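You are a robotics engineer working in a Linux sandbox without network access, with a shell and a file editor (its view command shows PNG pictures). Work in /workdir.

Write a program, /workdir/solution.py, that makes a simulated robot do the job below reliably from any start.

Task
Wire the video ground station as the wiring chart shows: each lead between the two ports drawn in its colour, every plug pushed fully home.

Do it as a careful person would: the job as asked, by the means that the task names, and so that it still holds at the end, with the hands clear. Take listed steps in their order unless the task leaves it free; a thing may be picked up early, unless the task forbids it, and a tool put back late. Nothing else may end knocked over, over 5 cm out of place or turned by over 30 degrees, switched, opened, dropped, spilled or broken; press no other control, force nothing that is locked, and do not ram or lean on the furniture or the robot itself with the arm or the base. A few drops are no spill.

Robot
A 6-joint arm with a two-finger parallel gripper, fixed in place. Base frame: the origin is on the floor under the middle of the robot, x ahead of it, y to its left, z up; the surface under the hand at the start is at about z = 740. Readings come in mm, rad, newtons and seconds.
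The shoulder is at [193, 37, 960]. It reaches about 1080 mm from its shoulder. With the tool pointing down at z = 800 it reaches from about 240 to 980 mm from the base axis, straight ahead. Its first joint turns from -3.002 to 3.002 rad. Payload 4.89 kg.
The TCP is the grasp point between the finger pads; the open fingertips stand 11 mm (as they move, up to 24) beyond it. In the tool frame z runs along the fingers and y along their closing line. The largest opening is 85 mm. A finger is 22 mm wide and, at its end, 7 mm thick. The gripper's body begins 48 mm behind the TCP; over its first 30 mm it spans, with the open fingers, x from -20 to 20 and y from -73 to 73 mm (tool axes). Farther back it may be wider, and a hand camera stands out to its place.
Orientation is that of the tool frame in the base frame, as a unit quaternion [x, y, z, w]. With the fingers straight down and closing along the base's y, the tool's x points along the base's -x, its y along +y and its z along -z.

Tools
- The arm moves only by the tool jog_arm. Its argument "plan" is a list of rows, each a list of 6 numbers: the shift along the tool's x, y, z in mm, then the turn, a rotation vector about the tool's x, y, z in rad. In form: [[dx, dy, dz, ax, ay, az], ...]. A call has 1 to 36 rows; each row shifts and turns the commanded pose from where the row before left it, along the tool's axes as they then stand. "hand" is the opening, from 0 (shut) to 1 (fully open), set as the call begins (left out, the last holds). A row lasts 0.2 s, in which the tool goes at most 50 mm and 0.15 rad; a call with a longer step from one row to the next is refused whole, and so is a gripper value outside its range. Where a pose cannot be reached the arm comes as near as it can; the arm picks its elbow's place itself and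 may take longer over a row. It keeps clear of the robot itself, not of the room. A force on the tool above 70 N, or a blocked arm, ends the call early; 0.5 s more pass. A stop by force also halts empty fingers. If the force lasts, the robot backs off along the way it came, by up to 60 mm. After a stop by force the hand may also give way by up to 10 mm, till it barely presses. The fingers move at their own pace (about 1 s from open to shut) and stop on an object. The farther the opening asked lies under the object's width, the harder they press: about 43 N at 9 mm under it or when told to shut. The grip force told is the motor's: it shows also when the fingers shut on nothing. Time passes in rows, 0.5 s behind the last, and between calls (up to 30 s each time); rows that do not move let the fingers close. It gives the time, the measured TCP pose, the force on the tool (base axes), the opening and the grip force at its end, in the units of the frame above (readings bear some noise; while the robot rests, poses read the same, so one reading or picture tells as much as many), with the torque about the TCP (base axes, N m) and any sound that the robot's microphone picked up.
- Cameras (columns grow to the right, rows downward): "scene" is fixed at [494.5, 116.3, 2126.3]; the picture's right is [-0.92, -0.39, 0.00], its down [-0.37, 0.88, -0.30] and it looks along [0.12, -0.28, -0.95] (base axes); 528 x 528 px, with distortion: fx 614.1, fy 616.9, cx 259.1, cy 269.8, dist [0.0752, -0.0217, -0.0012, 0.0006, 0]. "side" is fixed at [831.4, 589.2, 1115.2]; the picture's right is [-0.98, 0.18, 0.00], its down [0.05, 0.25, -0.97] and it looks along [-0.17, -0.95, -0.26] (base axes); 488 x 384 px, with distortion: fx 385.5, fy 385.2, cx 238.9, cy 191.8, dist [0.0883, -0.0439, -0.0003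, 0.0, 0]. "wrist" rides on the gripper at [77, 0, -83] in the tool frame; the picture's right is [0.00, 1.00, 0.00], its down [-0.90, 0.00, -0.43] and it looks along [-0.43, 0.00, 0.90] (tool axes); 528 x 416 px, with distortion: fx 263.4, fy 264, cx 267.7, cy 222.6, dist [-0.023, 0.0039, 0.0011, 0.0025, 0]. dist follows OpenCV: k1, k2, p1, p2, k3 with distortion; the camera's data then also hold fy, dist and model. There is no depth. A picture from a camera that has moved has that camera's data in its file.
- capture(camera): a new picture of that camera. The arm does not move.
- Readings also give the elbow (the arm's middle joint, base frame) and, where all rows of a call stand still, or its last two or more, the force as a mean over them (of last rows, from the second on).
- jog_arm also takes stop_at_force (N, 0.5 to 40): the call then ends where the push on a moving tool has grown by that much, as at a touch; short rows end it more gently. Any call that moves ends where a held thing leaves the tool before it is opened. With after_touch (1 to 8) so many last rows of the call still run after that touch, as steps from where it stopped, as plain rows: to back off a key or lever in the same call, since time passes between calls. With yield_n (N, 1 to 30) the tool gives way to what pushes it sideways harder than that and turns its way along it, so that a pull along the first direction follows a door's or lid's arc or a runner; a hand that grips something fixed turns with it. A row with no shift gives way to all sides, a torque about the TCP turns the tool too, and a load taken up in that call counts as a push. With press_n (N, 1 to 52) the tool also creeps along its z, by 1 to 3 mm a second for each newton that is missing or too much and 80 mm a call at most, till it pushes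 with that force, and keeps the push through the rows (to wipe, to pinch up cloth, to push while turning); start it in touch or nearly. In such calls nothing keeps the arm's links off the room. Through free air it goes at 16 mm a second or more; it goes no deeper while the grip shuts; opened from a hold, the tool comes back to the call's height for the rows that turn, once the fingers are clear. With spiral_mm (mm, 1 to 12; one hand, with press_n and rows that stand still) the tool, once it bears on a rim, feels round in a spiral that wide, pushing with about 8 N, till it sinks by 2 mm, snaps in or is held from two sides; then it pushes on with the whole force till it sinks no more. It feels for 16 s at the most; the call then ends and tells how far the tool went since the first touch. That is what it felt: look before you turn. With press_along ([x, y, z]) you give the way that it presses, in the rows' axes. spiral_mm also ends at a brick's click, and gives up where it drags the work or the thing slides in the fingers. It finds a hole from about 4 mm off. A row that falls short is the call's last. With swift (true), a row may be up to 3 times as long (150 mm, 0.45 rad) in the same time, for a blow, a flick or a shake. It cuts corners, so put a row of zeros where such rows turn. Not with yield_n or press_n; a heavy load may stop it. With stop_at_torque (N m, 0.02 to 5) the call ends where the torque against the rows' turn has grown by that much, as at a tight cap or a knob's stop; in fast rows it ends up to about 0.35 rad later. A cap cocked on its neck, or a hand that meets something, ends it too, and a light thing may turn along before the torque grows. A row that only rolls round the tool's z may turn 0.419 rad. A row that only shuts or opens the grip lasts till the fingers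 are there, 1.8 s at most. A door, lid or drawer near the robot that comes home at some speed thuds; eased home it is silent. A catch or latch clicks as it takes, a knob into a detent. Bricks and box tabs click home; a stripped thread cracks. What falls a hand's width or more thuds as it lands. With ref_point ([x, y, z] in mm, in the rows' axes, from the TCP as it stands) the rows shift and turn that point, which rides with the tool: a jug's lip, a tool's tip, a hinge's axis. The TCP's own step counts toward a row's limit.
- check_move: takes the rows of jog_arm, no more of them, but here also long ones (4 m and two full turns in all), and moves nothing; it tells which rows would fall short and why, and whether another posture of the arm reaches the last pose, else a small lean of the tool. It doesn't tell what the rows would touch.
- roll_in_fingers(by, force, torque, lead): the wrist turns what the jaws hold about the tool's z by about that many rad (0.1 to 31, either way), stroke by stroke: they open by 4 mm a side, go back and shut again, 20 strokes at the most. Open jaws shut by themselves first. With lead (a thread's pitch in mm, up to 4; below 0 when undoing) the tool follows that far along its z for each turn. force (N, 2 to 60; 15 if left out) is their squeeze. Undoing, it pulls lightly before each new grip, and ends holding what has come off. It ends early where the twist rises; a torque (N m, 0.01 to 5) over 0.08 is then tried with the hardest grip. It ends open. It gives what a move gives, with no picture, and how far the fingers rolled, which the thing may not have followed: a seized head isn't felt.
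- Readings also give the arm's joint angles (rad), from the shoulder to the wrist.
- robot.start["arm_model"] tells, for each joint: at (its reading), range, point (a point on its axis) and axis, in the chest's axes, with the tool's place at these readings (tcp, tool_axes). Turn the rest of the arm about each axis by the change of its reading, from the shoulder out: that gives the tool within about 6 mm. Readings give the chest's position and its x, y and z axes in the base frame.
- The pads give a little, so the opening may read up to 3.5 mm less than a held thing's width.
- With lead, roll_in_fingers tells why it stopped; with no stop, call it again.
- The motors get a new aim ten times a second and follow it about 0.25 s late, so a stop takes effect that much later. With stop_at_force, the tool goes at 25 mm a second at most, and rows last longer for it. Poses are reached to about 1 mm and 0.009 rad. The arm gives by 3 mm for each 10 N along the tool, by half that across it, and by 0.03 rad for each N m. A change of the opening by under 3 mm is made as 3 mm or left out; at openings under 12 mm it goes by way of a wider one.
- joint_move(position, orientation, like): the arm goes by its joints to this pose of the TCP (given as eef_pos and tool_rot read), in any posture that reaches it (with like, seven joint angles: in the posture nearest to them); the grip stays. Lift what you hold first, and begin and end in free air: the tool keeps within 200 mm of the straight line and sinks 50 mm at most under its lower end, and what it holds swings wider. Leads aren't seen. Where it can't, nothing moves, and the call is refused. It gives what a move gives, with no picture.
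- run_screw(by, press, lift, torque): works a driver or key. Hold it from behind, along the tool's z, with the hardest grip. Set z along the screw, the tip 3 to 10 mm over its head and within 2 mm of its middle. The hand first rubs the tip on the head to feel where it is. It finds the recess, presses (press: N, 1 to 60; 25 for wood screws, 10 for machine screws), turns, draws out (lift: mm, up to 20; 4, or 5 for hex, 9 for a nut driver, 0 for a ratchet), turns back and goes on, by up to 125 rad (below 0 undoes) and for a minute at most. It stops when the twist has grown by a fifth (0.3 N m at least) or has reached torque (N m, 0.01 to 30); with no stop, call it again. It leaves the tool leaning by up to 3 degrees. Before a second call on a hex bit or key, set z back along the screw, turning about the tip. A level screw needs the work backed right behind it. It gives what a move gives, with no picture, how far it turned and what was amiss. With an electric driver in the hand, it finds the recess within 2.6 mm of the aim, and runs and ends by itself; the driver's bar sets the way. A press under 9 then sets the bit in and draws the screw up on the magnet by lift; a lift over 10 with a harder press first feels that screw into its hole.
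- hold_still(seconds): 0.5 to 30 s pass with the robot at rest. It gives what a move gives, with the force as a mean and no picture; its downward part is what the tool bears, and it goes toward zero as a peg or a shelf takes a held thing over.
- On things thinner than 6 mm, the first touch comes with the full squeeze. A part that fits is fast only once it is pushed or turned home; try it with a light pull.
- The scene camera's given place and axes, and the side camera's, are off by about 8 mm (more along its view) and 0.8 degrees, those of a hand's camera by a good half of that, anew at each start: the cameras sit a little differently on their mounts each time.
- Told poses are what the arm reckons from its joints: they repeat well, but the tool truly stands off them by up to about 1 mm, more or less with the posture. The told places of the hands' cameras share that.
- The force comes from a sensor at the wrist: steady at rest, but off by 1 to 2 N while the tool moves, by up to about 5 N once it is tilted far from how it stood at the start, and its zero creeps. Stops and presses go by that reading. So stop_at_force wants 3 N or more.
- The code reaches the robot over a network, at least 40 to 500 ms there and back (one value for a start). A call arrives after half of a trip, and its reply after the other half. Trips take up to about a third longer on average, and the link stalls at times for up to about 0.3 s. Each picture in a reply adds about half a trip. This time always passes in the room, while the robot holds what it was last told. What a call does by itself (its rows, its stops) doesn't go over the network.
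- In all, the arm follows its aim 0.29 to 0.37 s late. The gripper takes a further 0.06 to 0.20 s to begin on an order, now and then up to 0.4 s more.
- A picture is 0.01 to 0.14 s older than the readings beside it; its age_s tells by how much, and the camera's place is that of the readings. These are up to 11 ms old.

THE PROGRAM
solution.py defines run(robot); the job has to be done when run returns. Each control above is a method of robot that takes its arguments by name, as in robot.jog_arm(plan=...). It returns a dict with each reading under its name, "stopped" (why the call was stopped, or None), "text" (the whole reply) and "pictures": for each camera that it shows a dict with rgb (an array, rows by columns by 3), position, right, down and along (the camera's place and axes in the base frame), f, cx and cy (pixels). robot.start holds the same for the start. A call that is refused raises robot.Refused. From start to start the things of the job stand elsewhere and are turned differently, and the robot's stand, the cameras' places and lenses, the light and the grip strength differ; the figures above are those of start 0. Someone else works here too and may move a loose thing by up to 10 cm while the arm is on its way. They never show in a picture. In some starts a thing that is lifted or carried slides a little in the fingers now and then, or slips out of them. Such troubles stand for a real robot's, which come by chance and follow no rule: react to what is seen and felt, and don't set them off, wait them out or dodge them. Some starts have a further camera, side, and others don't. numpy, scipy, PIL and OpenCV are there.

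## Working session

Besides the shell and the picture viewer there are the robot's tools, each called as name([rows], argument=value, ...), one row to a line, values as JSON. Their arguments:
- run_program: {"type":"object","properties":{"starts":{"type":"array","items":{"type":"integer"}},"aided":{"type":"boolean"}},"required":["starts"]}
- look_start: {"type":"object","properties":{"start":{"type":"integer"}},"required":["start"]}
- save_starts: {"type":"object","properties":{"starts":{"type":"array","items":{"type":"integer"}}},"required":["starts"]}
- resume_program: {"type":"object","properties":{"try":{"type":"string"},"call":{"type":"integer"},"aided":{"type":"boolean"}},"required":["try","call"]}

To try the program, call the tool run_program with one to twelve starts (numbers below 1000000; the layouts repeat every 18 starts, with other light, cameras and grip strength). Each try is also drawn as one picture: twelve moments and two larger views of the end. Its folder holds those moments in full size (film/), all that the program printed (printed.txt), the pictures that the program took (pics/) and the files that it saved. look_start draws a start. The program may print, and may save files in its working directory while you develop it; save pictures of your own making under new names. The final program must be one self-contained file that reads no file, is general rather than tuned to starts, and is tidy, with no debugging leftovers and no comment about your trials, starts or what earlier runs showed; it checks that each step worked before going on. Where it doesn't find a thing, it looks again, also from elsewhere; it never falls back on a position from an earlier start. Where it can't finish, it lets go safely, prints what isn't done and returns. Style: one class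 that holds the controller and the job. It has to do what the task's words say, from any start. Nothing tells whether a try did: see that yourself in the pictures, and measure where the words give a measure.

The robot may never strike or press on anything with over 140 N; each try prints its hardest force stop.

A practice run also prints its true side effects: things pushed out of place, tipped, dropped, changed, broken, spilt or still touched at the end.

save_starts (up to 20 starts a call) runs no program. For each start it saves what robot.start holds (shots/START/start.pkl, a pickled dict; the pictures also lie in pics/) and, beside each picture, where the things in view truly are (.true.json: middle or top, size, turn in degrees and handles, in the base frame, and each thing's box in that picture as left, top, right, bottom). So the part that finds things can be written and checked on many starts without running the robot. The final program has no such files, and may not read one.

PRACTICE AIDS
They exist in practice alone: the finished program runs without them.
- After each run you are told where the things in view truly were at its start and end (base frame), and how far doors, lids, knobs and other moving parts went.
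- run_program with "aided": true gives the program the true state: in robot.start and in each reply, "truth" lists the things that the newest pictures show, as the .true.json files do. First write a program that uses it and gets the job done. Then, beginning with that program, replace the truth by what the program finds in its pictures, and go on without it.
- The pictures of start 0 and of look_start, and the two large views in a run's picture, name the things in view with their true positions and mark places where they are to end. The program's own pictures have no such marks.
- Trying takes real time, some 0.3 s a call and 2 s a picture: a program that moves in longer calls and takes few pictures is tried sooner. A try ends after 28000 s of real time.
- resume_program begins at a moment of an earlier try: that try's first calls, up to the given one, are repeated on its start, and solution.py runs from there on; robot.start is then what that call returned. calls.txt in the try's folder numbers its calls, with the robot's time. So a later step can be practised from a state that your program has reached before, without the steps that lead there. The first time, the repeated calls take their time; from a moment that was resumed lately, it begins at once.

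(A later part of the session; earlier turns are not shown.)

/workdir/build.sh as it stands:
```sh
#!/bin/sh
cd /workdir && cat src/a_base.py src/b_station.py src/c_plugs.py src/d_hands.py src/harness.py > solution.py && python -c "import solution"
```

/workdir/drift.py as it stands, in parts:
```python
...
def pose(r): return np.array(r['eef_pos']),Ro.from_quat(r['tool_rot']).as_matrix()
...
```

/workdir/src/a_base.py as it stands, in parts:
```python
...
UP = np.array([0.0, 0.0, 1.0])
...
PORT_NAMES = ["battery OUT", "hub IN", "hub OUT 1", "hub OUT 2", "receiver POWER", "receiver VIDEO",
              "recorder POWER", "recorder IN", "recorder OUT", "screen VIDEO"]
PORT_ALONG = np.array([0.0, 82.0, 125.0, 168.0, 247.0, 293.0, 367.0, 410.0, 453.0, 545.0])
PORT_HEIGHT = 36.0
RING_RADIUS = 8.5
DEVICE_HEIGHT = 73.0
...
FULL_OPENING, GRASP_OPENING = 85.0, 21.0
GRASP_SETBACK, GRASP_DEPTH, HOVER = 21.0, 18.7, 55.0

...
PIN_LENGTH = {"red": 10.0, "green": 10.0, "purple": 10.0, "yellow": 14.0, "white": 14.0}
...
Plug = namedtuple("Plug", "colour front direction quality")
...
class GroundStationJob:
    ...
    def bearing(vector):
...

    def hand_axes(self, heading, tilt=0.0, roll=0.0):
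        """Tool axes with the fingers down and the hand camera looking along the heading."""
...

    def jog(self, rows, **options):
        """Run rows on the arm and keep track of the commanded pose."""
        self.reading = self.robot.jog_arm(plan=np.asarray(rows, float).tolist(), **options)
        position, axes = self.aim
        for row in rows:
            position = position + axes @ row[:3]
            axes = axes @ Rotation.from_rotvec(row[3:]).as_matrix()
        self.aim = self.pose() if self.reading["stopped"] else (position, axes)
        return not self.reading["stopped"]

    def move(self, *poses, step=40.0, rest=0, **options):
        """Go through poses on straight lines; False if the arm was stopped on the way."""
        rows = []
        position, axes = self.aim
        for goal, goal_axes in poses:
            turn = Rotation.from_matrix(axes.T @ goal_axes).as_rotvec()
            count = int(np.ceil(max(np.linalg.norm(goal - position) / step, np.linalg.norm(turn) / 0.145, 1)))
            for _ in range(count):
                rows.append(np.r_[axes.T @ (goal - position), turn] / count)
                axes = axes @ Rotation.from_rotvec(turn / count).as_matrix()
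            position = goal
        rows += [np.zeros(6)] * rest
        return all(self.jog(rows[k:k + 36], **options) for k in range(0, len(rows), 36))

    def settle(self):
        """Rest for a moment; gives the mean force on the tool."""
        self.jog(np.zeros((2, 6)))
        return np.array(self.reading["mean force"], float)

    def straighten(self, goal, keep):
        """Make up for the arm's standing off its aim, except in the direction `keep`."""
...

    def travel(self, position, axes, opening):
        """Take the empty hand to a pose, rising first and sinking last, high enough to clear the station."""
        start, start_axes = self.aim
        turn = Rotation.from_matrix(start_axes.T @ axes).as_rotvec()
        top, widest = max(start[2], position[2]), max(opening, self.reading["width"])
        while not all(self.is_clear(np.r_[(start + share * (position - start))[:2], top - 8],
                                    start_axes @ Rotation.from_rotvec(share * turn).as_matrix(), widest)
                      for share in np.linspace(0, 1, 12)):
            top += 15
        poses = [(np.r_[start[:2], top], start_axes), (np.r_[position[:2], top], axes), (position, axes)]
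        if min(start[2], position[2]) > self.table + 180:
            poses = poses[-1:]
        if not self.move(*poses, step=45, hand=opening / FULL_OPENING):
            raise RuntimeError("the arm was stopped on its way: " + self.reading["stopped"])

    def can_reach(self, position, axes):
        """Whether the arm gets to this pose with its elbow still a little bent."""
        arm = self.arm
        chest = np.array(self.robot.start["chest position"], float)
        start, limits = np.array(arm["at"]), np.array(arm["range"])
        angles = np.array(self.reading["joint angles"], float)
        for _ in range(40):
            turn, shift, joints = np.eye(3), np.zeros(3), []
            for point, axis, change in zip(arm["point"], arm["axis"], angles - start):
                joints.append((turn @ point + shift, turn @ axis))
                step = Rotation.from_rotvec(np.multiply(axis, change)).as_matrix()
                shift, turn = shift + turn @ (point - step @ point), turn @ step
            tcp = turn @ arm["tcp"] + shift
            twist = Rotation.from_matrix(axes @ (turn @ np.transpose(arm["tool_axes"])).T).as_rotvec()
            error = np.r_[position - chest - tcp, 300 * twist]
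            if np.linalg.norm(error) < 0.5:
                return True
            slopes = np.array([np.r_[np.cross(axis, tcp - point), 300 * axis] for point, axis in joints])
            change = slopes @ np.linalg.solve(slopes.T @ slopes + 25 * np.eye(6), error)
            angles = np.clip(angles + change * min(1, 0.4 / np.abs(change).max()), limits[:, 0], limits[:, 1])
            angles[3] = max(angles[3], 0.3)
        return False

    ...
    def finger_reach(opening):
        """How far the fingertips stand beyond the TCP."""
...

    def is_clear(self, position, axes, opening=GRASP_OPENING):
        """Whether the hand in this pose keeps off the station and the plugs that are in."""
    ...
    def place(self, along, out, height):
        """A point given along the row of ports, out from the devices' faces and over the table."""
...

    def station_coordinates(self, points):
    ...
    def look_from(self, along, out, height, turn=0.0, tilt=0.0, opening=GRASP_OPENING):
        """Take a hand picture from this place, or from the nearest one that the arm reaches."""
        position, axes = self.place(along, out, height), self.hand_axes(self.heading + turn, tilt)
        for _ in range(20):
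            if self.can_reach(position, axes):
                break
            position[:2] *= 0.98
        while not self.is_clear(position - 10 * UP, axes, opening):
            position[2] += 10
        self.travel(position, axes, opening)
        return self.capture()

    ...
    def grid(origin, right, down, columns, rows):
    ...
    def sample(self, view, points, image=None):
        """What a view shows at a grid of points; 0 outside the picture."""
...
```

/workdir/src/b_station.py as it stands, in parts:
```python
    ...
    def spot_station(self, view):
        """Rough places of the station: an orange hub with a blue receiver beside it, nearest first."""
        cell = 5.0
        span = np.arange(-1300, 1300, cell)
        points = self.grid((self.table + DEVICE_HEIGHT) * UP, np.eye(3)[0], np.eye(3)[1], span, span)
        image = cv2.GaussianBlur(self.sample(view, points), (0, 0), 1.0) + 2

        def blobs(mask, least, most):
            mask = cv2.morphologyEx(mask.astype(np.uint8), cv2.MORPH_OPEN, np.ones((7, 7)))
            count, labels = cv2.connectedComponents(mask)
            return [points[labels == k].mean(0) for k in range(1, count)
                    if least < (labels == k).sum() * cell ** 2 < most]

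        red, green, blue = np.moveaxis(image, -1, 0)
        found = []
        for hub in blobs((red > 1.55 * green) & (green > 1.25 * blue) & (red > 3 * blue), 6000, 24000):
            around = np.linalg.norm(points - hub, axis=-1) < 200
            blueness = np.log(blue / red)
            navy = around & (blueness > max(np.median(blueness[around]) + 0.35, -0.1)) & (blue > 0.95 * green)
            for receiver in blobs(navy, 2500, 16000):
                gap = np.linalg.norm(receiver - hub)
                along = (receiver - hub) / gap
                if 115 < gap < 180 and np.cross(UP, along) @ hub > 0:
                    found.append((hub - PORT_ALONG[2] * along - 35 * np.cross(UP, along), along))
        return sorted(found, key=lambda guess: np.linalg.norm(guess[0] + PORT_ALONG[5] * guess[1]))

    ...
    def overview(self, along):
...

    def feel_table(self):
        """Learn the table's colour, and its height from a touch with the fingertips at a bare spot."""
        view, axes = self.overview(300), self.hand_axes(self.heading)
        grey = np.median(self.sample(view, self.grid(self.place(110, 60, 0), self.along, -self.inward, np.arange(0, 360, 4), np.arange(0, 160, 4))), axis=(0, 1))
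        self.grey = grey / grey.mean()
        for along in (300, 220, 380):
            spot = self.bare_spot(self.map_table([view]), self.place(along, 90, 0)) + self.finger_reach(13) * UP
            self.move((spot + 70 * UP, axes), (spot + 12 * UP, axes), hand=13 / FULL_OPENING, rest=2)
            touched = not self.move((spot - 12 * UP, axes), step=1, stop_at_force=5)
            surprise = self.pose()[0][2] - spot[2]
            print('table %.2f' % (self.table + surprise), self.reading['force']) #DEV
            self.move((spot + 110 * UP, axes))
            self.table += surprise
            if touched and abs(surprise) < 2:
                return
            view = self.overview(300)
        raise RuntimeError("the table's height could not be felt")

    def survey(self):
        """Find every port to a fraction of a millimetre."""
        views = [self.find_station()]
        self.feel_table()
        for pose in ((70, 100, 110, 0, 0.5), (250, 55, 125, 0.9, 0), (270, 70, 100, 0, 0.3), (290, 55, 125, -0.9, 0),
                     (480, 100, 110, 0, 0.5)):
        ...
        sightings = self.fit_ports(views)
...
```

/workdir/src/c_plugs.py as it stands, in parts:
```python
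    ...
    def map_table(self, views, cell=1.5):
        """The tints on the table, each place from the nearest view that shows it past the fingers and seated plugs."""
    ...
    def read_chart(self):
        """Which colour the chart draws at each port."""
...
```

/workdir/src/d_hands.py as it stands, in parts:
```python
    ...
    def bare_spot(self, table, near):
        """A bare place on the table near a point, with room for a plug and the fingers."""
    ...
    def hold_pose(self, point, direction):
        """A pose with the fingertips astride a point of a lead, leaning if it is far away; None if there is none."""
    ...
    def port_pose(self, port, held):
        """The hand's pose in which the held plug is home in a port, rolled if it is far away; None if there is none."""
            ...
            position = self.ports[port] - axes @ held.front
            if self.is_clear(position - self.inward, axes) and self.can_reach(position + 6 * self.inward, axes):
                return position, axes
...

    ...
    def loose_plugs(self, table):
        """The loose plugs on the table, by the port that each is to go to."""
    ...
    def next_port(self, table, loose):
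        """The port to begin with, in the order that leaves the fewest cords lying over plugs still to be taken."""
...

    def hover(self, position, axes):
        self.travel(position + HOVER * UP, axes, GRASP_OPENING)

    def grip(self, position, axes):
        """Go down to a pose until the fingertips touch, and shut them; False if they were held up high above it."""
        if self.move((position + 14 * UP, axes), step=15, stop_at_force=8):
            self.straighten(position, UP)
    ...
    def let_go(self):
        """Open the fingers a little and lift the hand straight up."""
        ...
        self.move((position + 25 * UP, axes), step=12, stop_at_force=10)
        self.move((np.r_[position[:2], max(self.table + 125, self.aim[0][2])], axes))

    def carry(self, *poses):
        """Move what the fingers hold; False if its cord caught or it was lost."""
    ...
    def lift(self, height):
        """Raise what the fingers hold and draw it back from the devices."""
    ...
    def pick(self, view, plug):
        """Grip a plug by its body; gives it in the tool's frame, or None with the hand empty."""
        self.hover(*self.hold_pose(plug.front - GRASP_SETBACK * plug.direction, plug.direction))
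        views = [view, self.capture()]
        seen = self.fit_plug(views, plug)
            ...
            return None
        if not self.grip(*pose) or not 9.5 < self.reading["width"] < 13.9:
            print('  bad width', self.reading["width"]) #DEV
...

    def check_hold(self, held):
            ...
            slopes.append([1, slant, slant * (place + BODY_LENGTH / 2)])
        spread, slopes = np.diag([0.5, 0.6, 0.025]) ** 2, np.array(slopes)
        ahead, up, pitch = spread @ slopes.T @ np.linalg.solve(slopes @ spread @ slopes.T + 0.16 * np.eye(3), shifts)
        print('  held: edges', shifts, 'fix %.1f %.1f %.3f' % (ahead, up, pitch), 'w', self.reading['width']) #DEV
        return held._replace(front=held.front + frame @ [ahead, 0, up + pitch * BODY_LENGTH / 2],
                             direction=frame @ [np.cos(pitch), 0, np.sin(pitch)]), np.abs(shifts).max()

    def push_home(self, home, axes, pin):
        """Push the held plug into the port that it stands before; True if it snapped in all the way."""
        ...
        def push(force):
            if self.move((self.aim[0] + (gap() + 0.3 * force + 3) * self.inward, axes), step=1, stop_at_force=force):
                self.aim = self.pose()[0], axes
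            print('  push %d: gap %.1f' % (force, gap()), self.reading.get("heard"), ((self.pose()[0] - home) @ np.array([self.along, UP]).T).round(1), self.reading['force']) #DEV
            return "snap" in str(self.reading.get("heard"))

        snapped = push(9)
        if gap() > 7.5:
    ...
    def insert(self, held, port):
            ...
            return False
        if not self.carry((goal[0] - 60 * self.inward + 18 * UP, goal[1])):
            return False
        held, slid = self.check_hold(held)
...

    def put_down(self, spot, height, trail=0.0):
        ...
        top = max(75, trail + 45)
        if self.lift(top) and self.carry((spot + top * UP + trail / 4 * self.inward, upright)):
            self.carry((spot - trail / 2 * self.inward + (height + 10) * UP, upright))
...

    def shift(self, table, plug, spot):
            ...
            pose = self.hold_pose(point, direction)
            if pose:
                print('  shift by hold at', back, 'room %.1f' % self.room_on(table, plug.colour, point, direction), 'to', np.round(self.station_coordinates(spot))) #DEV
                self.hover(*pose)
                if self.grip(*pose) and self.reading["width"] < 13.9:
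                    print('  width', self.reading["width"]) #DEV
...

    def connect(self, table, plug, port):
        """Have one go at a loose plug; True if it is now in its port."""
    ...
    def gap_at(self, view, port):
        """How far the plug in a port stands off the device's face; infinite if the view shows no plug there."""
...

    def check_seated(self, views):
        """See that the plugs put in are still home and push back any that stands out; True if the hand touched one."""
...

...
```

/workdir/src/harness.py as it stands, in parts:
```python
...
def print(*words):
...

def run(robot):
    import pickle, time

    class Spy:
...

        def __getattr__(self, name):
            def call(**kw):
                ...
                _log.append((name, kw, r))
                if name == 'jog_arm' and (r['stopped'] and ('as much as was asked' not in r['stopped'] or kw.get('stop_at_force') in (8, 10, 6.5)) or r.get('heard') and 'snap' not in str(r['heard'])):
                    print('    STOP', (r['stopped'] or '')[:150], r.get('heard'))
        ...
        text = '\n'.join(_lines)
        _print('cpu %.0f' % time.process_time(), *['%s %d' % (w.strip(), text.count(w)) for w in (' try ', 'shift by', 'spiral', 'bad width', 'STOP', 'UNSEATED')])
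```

View /workdir/v/a.png

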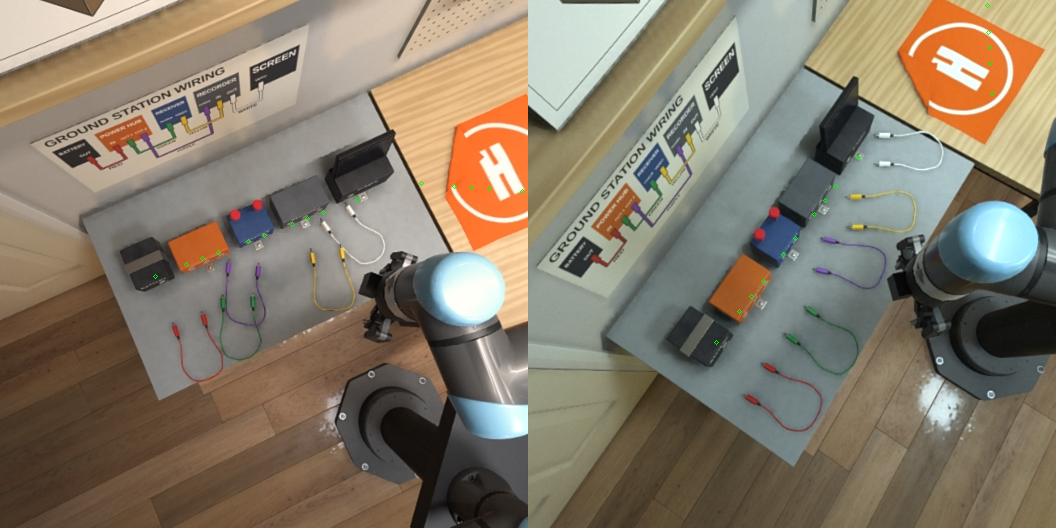

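```bash
cd /workdir && cp -r src src_010 && python - <<'E'
import re
def sub(path,old,new,cnt=1):
    t=open(path).read(); assert t.count(old)>=1,(path,old); open(path,'w').write(t.replace(old,new,cnt))
a,b,c,d=['src/%s.py'%n for n in('a_base','b_station','c_plugs','d_hands')]

sub(a,'''        """Run rows on the arm and keep track of the commanded pose."""''','''        """Run rows on the arm and keep track of the commanded pose; False if they were stopped or fell short."""''')
sub(a,'''        self.aim = self.pose() if self.reading["stopped"] else (position, axes)
        return not self.reading["stopped"]
''','''        whole = not self.reading["stopped"] and "out of reach" not in self.reading["text"]
        astray = np.linalg.norm(self.pose()[0] - position) > 4 and np.linalg.norm(self.reading["force"]) < 5
        if astray and whole: print('  ASTRAY', (self.pose()[0] - position).round(1)) #DEV
        self.aim = (position, axes) if whole and not astray else self.pose()
        return whole
''')
sub(a,'''    def settle(self):
        """Rest for a moment; gives the mean force on the tool."""
        self.jog(np.zeros((2, 6)))
        return np.array(self.reading["mean force"], float)

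''','')
old=open(a).read()
i=old.index('    def travel(');k=old.index('    def can_reach(')
new='''    def within_reach(self, position, axes):
        """The position, drawn in towards the robot until the arm reaches it."""
        for _ in range(20):
            if self.can_reach(position, axes):
                break
            position = position * [0.985, 0.985, 1]
        return position

    def travel(self, position, axes, opening):
        """Take the empty hand to a pose, rising first and sinking last, high enough to clear the leads and devices."""
        for _ in range(3):
            start, start_axes = self.aim
            turn = Rotation.from_matrix(start_axes.T @ axes).as_rotvec()
            for top in self.table + np.arange(TRAVEL_HEIGHT, 400, 15):
                first = self.within_reach(np.r_[start[:2], max(start[2], top)], start_axes)
                last = self.within_reach(np.r_[position[:2], max(position[2], top)], axes)
                if all(self.is_clear(first + share * (last - first) - 8 * UP,
                                     start_axes @ Rotation.from_rotvec(share * turn).as_matrix(),
                                     max(opening, self.reading["width"])) for share in np.linspace(0, 1, 15)):
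                    break
            if self.move((first, start_axes), (last, axes), (position, axes), step=45, hand=opening / FULL_OPENING):
                return True
            if self.reading["stopped"]:
                raise RuntimeError("the arm was stopped on its way: " + self.reading["stopped"])
        return False

'''
open(a,'w').write(old[:i]+new+old[k:])
sub(a,'''        position, axes = self.place(along, out, height), self.hand_axes(self.heading + turn, tilt)
        for _ in range(20):
            if self.can_reach(position, axes):
                break
            position[:2] *= 0.98
''','''        axes = self.hand_axes(self.heading + turn, tilt)
        position = self.within_reach(self.place(along, out, height), axes)
''')
sub(a,'''            position[2] += 10
''','''            position = self.within_reach(position + 10 * UP, axes)
''')
sub(a,'GRASP_SETBACK, GRASP_DEPTH, HOVER = 21.0, 18.7, 55.0','GRASP_SETBACK, GRASP_DEPTH = 21.5, 18.7\nHOVER, TRAVEL_HEIGHT = 55.0, 125.0')
sub(a,'''            count = int(np.ceil(max(np.linalg.norm(goal - position) / step, np.linalg.norm(turn) / 0.145, 1)))
''','''            count = int(np.ceil(max(np.linalg.norm(goal - position) / step, np.linalg.norm(turn) / 0.145) - 1e-4))
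''')
sub(a,'''        rows += [np.zeros(6)] * rest
''','''        rows += [np.zeros(6)] * max(rest, not rows)
''')
sub(b,'''            navy = around & (blueness > max(np.median(blueness[around]) + 0.35, -0.1)) & (blue > 0.95 * green)
''','''            navy = around & (blueness > max(np.median(blueness[around]) + 0.35, -0.1)) & (blue > 0.95 * green)
            navy &= green < 0.6 * np.median(red[np.linalg.norm(points - hub, axis=-1) < 30])
''')
E
./build.sh && python t22.py 2>&1 | head -20
```

```text
0 [([412.0, -617.0], -167), ([919.0, -113.0], -136)]
1 [([424.0, -680.0], -165), ([970.0, -225.0], -139)]
2 [([998.0, -203.0], -140)]
3 [([916.0, -178.0], -135)]
4 [([865.0, -194.0], -140)]
5 [([801.0, -196.0], -139)]
6 [([778.0, -181.0], -136)]
7 [([916.0, -185.0], -137)]
8 [([984.0, -199.0], -139)]
9 [([890.0, -146.0], -137)]
10 [([957.0, -230.0], -138)]
11 [([785.0, -186.0], -136)]
12 [([921.0, -193.0], -139)]
13 [([904.0, -124.0], -136)]
14 [([932.0, -253.0], -138)]
15 [([891.0, -237.0], -139)]
16 [([921.0, -115.0], -139), ([152.0, -560.0], -104)]
17 [([855.0, -269.0], -138)]
```

```bash
cd /workdir && cat > ed.py <<'E'
def sub(path,old,new,cnt=1):
    t=open(path).read(); assert t.count(old)>=1,(path,old); open(path,'w').write(t.replace(old,new,cnt))
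def between(path,start,end,new):
    t=open(path).read(); i=t.index(start); k=t.index(end,i) if end else len(t); open(path,'w').write(t[:i]+new+t[k:])
a,b,c,d=['src/%s.py'%n for n in('a_base','b_station','c_plugs','d_hands')]
E
python - <<'E'
from ed import *
sub(b,'''            navy &= green < 0.6 * np.median(red[np.linalg.norm(points - hub, axis=-1) < 30])
''','')
sub(b,'''            around = np.linalg.norm(points - hub, axis=-1) < 200
''','''            around = (np.linalg.norm(points - hub, axis=-1) < 200) & (blue > 6)
''')
E
./build.sh && python t22.py 2>&1 | head -18
```

```text
0 [([919.0, -113.0], -136)]
1 [([970.0, -225.0], -139)]
2 [([998.0, -203.0], -140)]
3 [([916.0, -178.0], -135)]
4 [([865.0, -194.0], -140)]
5 [([801.0, -196.0], -139)]
6 [([778.0, -181.0], -136)]
7 [([916.0, -185.0], -137)]
8 [([984.0, -199.0], -139)]
9 [([890.0, -146.0], -137)]
10 [([957.0, -230.0], -138)]
11 [([785.0, -186.0], -136)]
12 [([921.0, -193.0], -139)]
13 [([904.0, -124.0], -136)]
14 [([932.0, -253.0], -138)]
15 [([891.0, -237.0], -139)]
16 [([922.0, -116.0], -139)]
17 [([855.0, -269.0], -138)]
```

```bash
cd /workdir && python - <<'E'
from ed import *
sub(a,'''            if self.reading["stopped"]:
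                raise RuntimeError("the arm was stopped on its way: " + self.reading["stopped"])
        return False
''','''            if self.reading["stopped"] and not self.move((self.aim[0] + 50 * UP, self.aim[1]), stop_at_force=20):
                raise RuntimeError("the arm is blocked")
        return False
''')
between(b,'    def feel_table(','    def survey(','''    def feel_table(self):
        """Learn the table's colour, and its height from a touch with the fingertips at a bare spot."""
        view, axes = self.overview(300), self.hand_axes(self.heading)
        top = self.grid(self.place(110, 60, 0), self.along, -self.inward, np.arange(0, 360, 4), np.arange(0, 160, 4))
        grey = np.median(self.sample(view, top), axis=(0, 1)) + 0.1
        self.grey = grey / grey.mean()
        for along in (300, 220, 380, 300):
            spot = self.bare_spot(self.map_table([view]), self.place(along, 90, 0)) + self.finger_reach(13) * UP
            self.move((spot + 60 * UP, axes), hand=13 / FULL_OPENING, rest=2)
            if self.move((spot + 10 * UP, axes), step=5, stop_at_force=7):
                self.move((spot - 14 * UP, axes), step=1, stop_at_force=5)
            touched, surprise = self.reading["stopped"], self.pose()[0][2] - spot[2]
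            print('table %.2f' % (self.table + surprise), self.reading['force']) #DEV
            self.move((spot + 110 * UP, axes))
            self.table += surprise
            if touched and abs(surprise) < 2:
                return
            view = self.overview(300)
        raise RuntimeError("the table's height could not be felt")

''')
sub(d,'if self.is_clear(position - self.inward, axes) and','if self.is_clear(position - 2 * self.inward, axes) and')
sub(d,'''    def hover(self, position, axes):
        self.travel(position + HOVER * UP, axes, GRASP_OPENING)
''','''    def hover(self, position, axes):
        return self.travel(position + HOVER * UP, axes, GRASP_OPENING)

    def holds_plug(self):
        return 9.5 < self.reading["width"] < 13.9
''')
sub(d,'''        self.hover(*self.hold_pose(plug.front - GRASP_SETBACK * plug.direction, plug.direction))
        views''','''        if not self.hover(*self.hold_pose(plug.front - GRASP_SETBACK * plug.direction, plug.direction)):
            return None
        views''')
sub(d,'''        if not self.grip(*pose) or not 9.5 < self.reading["width"] < 13.9:''','''        if not self.grip(*pose) or not self.holds_plug():''')
sub(d,'''        spread, slopes = np.diag([0.5, 0.6, 0.025]) ** 2, np.array(slopes)
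        ahead, up, pitch = spread @ slopes.T @ np.linalg.solve(slopes @ spread @ slopes.T + 0.16 * np.eye(3), shifts)
        print('  held: edges', shifts, 'fix %.1f %.1f %.3f' % (ahead, up, pitch), 'w', self.reading['width']) #DEV
''','''        print('  held: edges', shifts, 'w', self.reading['width']) #DEV
        trusted = 3 if abs(shifts[2] - shifts[1]) < 2 else 2
        spread, slopes, shifts = np.diag([0.5, 0.6, 0.025]) ** 2, np.array(slopes[:trusted]), shifts[:trusted]
        weights = np.linalg.solve(slopes @ spread @ slopes.T + 0.16 * np.eye(trusted), shifts)
        ahead, up, pitch = spread @ slopes.T @ weights
''')
sub(d,'''            if self.move((self.aim[0] + (gap() + 0.3 * force + 3) * self.inward, axes), step=1, stop_at_force=force):
                self.aim = self.pose()[0], axes
''','''            self.move((self.aim[0] + (gap() + 0.4 * force + 4) * self.inward, axes), step=1, stop_at_force=force)
''')
sub(d,'''            return "snap" in str(self.reading.get("heard"))

''','''            heard = str(self.reading.get("heard"))
            if not self.reading["stopped"]:
                self.move((self.pose()[0] - 3 * self.inward, axes), step=3)
                print('  relaxed: gap %.1f' % gap(), self.reading['force']) #DEV
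            return "snap" in heard

''')
sub(d,'''        if not self.carry((goal[0] - 60 * self.inward + 18 * UP, goal[1])):
''','''        if not self.carry((goal[0] - 60 * self.inward + 18 * UP, goal[1])) or not self.holds_plug():
''')
sub(d,'''        if self.lift(top) and self.carry(''','''        if self.reading["width"] > 1.5 and self.lift(top) and self.carry(''')
sub(d,'''            if pose:
                print('  shift''','''            if pose and self.hover(*pose):
                print('  shift''')
sub(d,'''                self.hover(*pose)
                if self.grip(*pose) and self''','''                if self.grip(*pose) and self''')
between(d,'    def check_seated(','def run(robot)','''    def inspect(self, port):
        """The gap of a port's plug as seen from close by, and from either side if it doesn't look home."""
        gap = np.inf
        for aside in (0, 45, -45):
            if abs(gap) > HOME_GAP:
                gap = min(gap, self.gap_at(self.look_from(PORT_ALONG[port] + aside, 15, 135), port), key=abs)
        return gap

    def check_seated(self, views):
        """See that the plugs put in are still home and push back one that stands out; False if one wasn't home."""
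        for port in sorted(self.seated):
            gap = self.gap_at(min(views, key=lambda view: np.linalg.norm(view["position"] - self.ports[port])), port)
            if abs(gap) > HOME_GAP:
                gap = self.inspect(port)
            if gap > HOME_GAP:
                print('  UNSEATED', port, gap) #DEV
                self.seated.remove(port)
                self.push_back(port, gap)
                return False
        return True

    def push_back(self, port, gap):
        """Grip a plug that sits loosely in its port, if there is one, and push it home."""
        colour = self.chart[port]
        goal = self.port_pose(port, Plug(colour, np.array([-GRASP_SETBACK, 0, GRASP_DEPTH - 1]), -np.eye(3)[0], 1))
        if gap > PIN_LENGTH[colour] or goal is None:
            return
        home, axes = goal
        if self.hover(home - gap * self.inward, axes):
            if self.grip(home - gap * self.inward + 1.5 * UP, axes) and self.holds_plug():
                self.push_home(home, axes, PIN_LENGTH[colour])
            self.let_go()
        self.seated.add(port)

    def search(self):
        """Look for the missing plugs in their ports, and over the table from other places than before."""
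        for port in set(range(len(PORT_NAMES))) - self.seated:
            gap = self.inspect(port)
            if gap > HOME_GAP:
                self.push_back(port, gap)
            else:
                self.seated.add(port)
        return [self.look_from(along + self.dice.uniform(-50, 50), self.dice.uniform(20, 90), 190, tilt=-0.1)
                for along in (20, 200, 380, 560)]

    def wire(self):
        """Put in one plug after another, looking over the whole table before each."""
        for _ in range(32):
            places = sorted((110, 480), key=lambda along: abs(along - self.station_coordinates(self.aim[0])[0]))
            views = [self.overview(along) for along in places]
            if not self.check_seated(views):
                continue
            print('  gaps', *getattr(self, 'gaps', [])); self.gaps = [] #DEV
            if len(self.seated) == len(PORT_NAMES):
                return
            table = self.map_table(views)
            loose = self.loose_plugs(table)
            if not loose:
                print('  SEARCH') #DEV
                table = self.map_table(self.search())
                loose = self.loose_plugs(table)
            if loose:
                port = self.next_port(table, loose)
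                p = loose[port]; print(p.colour, 'try', port, '%.0fs' % self.reading['clock'], np.round(self.station_coordinates(p.front)[:2]), round(np.degrees(self.bearing(p.direction) - self.heading)), 'q %.2f' % p.quality) #DEV
                if self.connect(table, loose[port], port):
                    self.seated.add(port)
                else:
                    self.setbacks[port] += 1

    def withdraw(self):
        """Lay down whatever the fingers still hold and lift the hand clear."""
        position, axes = self.aim
        if self.reading["width"] < 14 and self.reading["grip_force"] > 5:
            self.move((np.r_[position[:2], self.table + 24], axes), step=3, stop_at_force=5)
        if self.aim[0][2] < self.table + TRAVEL_HEIGHT - 5:
            self.let_go()

    def run(self):
        try:
            self.survey()
            self.chart = self.read_chart()
            self.wire()
        except (RuntimeError, self.robot.Refused) as trouble:
            print("Stopped:", trouble)
        self.withdraw()
        missing = [name for port, name in enumerate(PORT_NAMES) if port not in self.seated]
        print("Not plugged in: " + ", ".join(missing) if missing else "All leads are plugged in as the chart shows.")
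        print('!%.0fs' % self.reading['clock']) #DEV


''')
sub(a,'RING_RADIUS = 8.5','RING_RADIUS, HOME_GAP = 8.5, 1.5')
sub(d,'max(self.table + 125, self.aim[0][2])','max(self.table + TRAVEL_HEIGHT, self.aim[0][2])')
sub('src/harness.py',"if name == 'jog_arm' and (","if name == 'jog_arm' and 'out of reach' in r['text']:\n                    print('    SHORT', [l for l in r['text'].split('\\n') if 'out of reach' in l][0][50:])\n                if name == 'jog_arm' and (")
sub('src/harness.py',"'UNSEATED')","'UNSEATED', 'SHORT', 'ASTRAY', 'SEARCH', 'relaxed')")
sub('src/harness.py',"text.count(w)) for w in (' try ', 'shift by', 'spiral', 'bad width', 'STOP', 'UNSEATED', 'SHORT', 'ASTRAY', 'SEARCH', 'relaxed')]","text.count(w)) for w in (' try ', 'shift by', 'spiral', 'bad width', 'STOP', 'UNSEATED', 'SHORT', 'ASTRAY', 'SEARCH', 'relaxed') if w in text]")
E
./build.sh && tail -22 src/harness.py
```

```text
    class Spy:
        start = robot.start
        Refused = robot.Refused

        def __getattr__(self, name):
            def call(**kw):
                r = getattr(robot, name)(**kw)
                _log.append((name, kw, r))
                if name == 'jog_arm' and 'out of reach' in r['text']:
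                    print('    SHORT', [l for l in r['text'].split('\n') if 'out of reach' in l][0][50:])
                if name == 'jog_arm' and (r['stopped'] and ('as much as was asked' not in r['stopped'] or kw.get('stop_at_force') in (8, 10, 6.5)) or r.get('heard') and 'snap' not in str(r['heard'])):
                    print('    STOP', (r['stopped'] or '')[:150], r.get('heard'))
                return r
            return call
    try:
        _run(Spy())
    finally:
        pickle.dump((robot.start, _log), open('log.pkl', 'wb'))
        open('dbg.txt', 'w').write('\n'.join(_lines) + '\n')
        text = '\n'.join(_lines)
        _print('cpu %.0f' % time.process_time(), *['%s %d' % (w.strip(), text.count(w)) for w in (' try ', 'shift by', 'spiral', 'bad width', 'STOP', 'UNSEATED', 'SHORT', 'ASTRAY', 'SEARCH', 'relaxed') if w in text])
```

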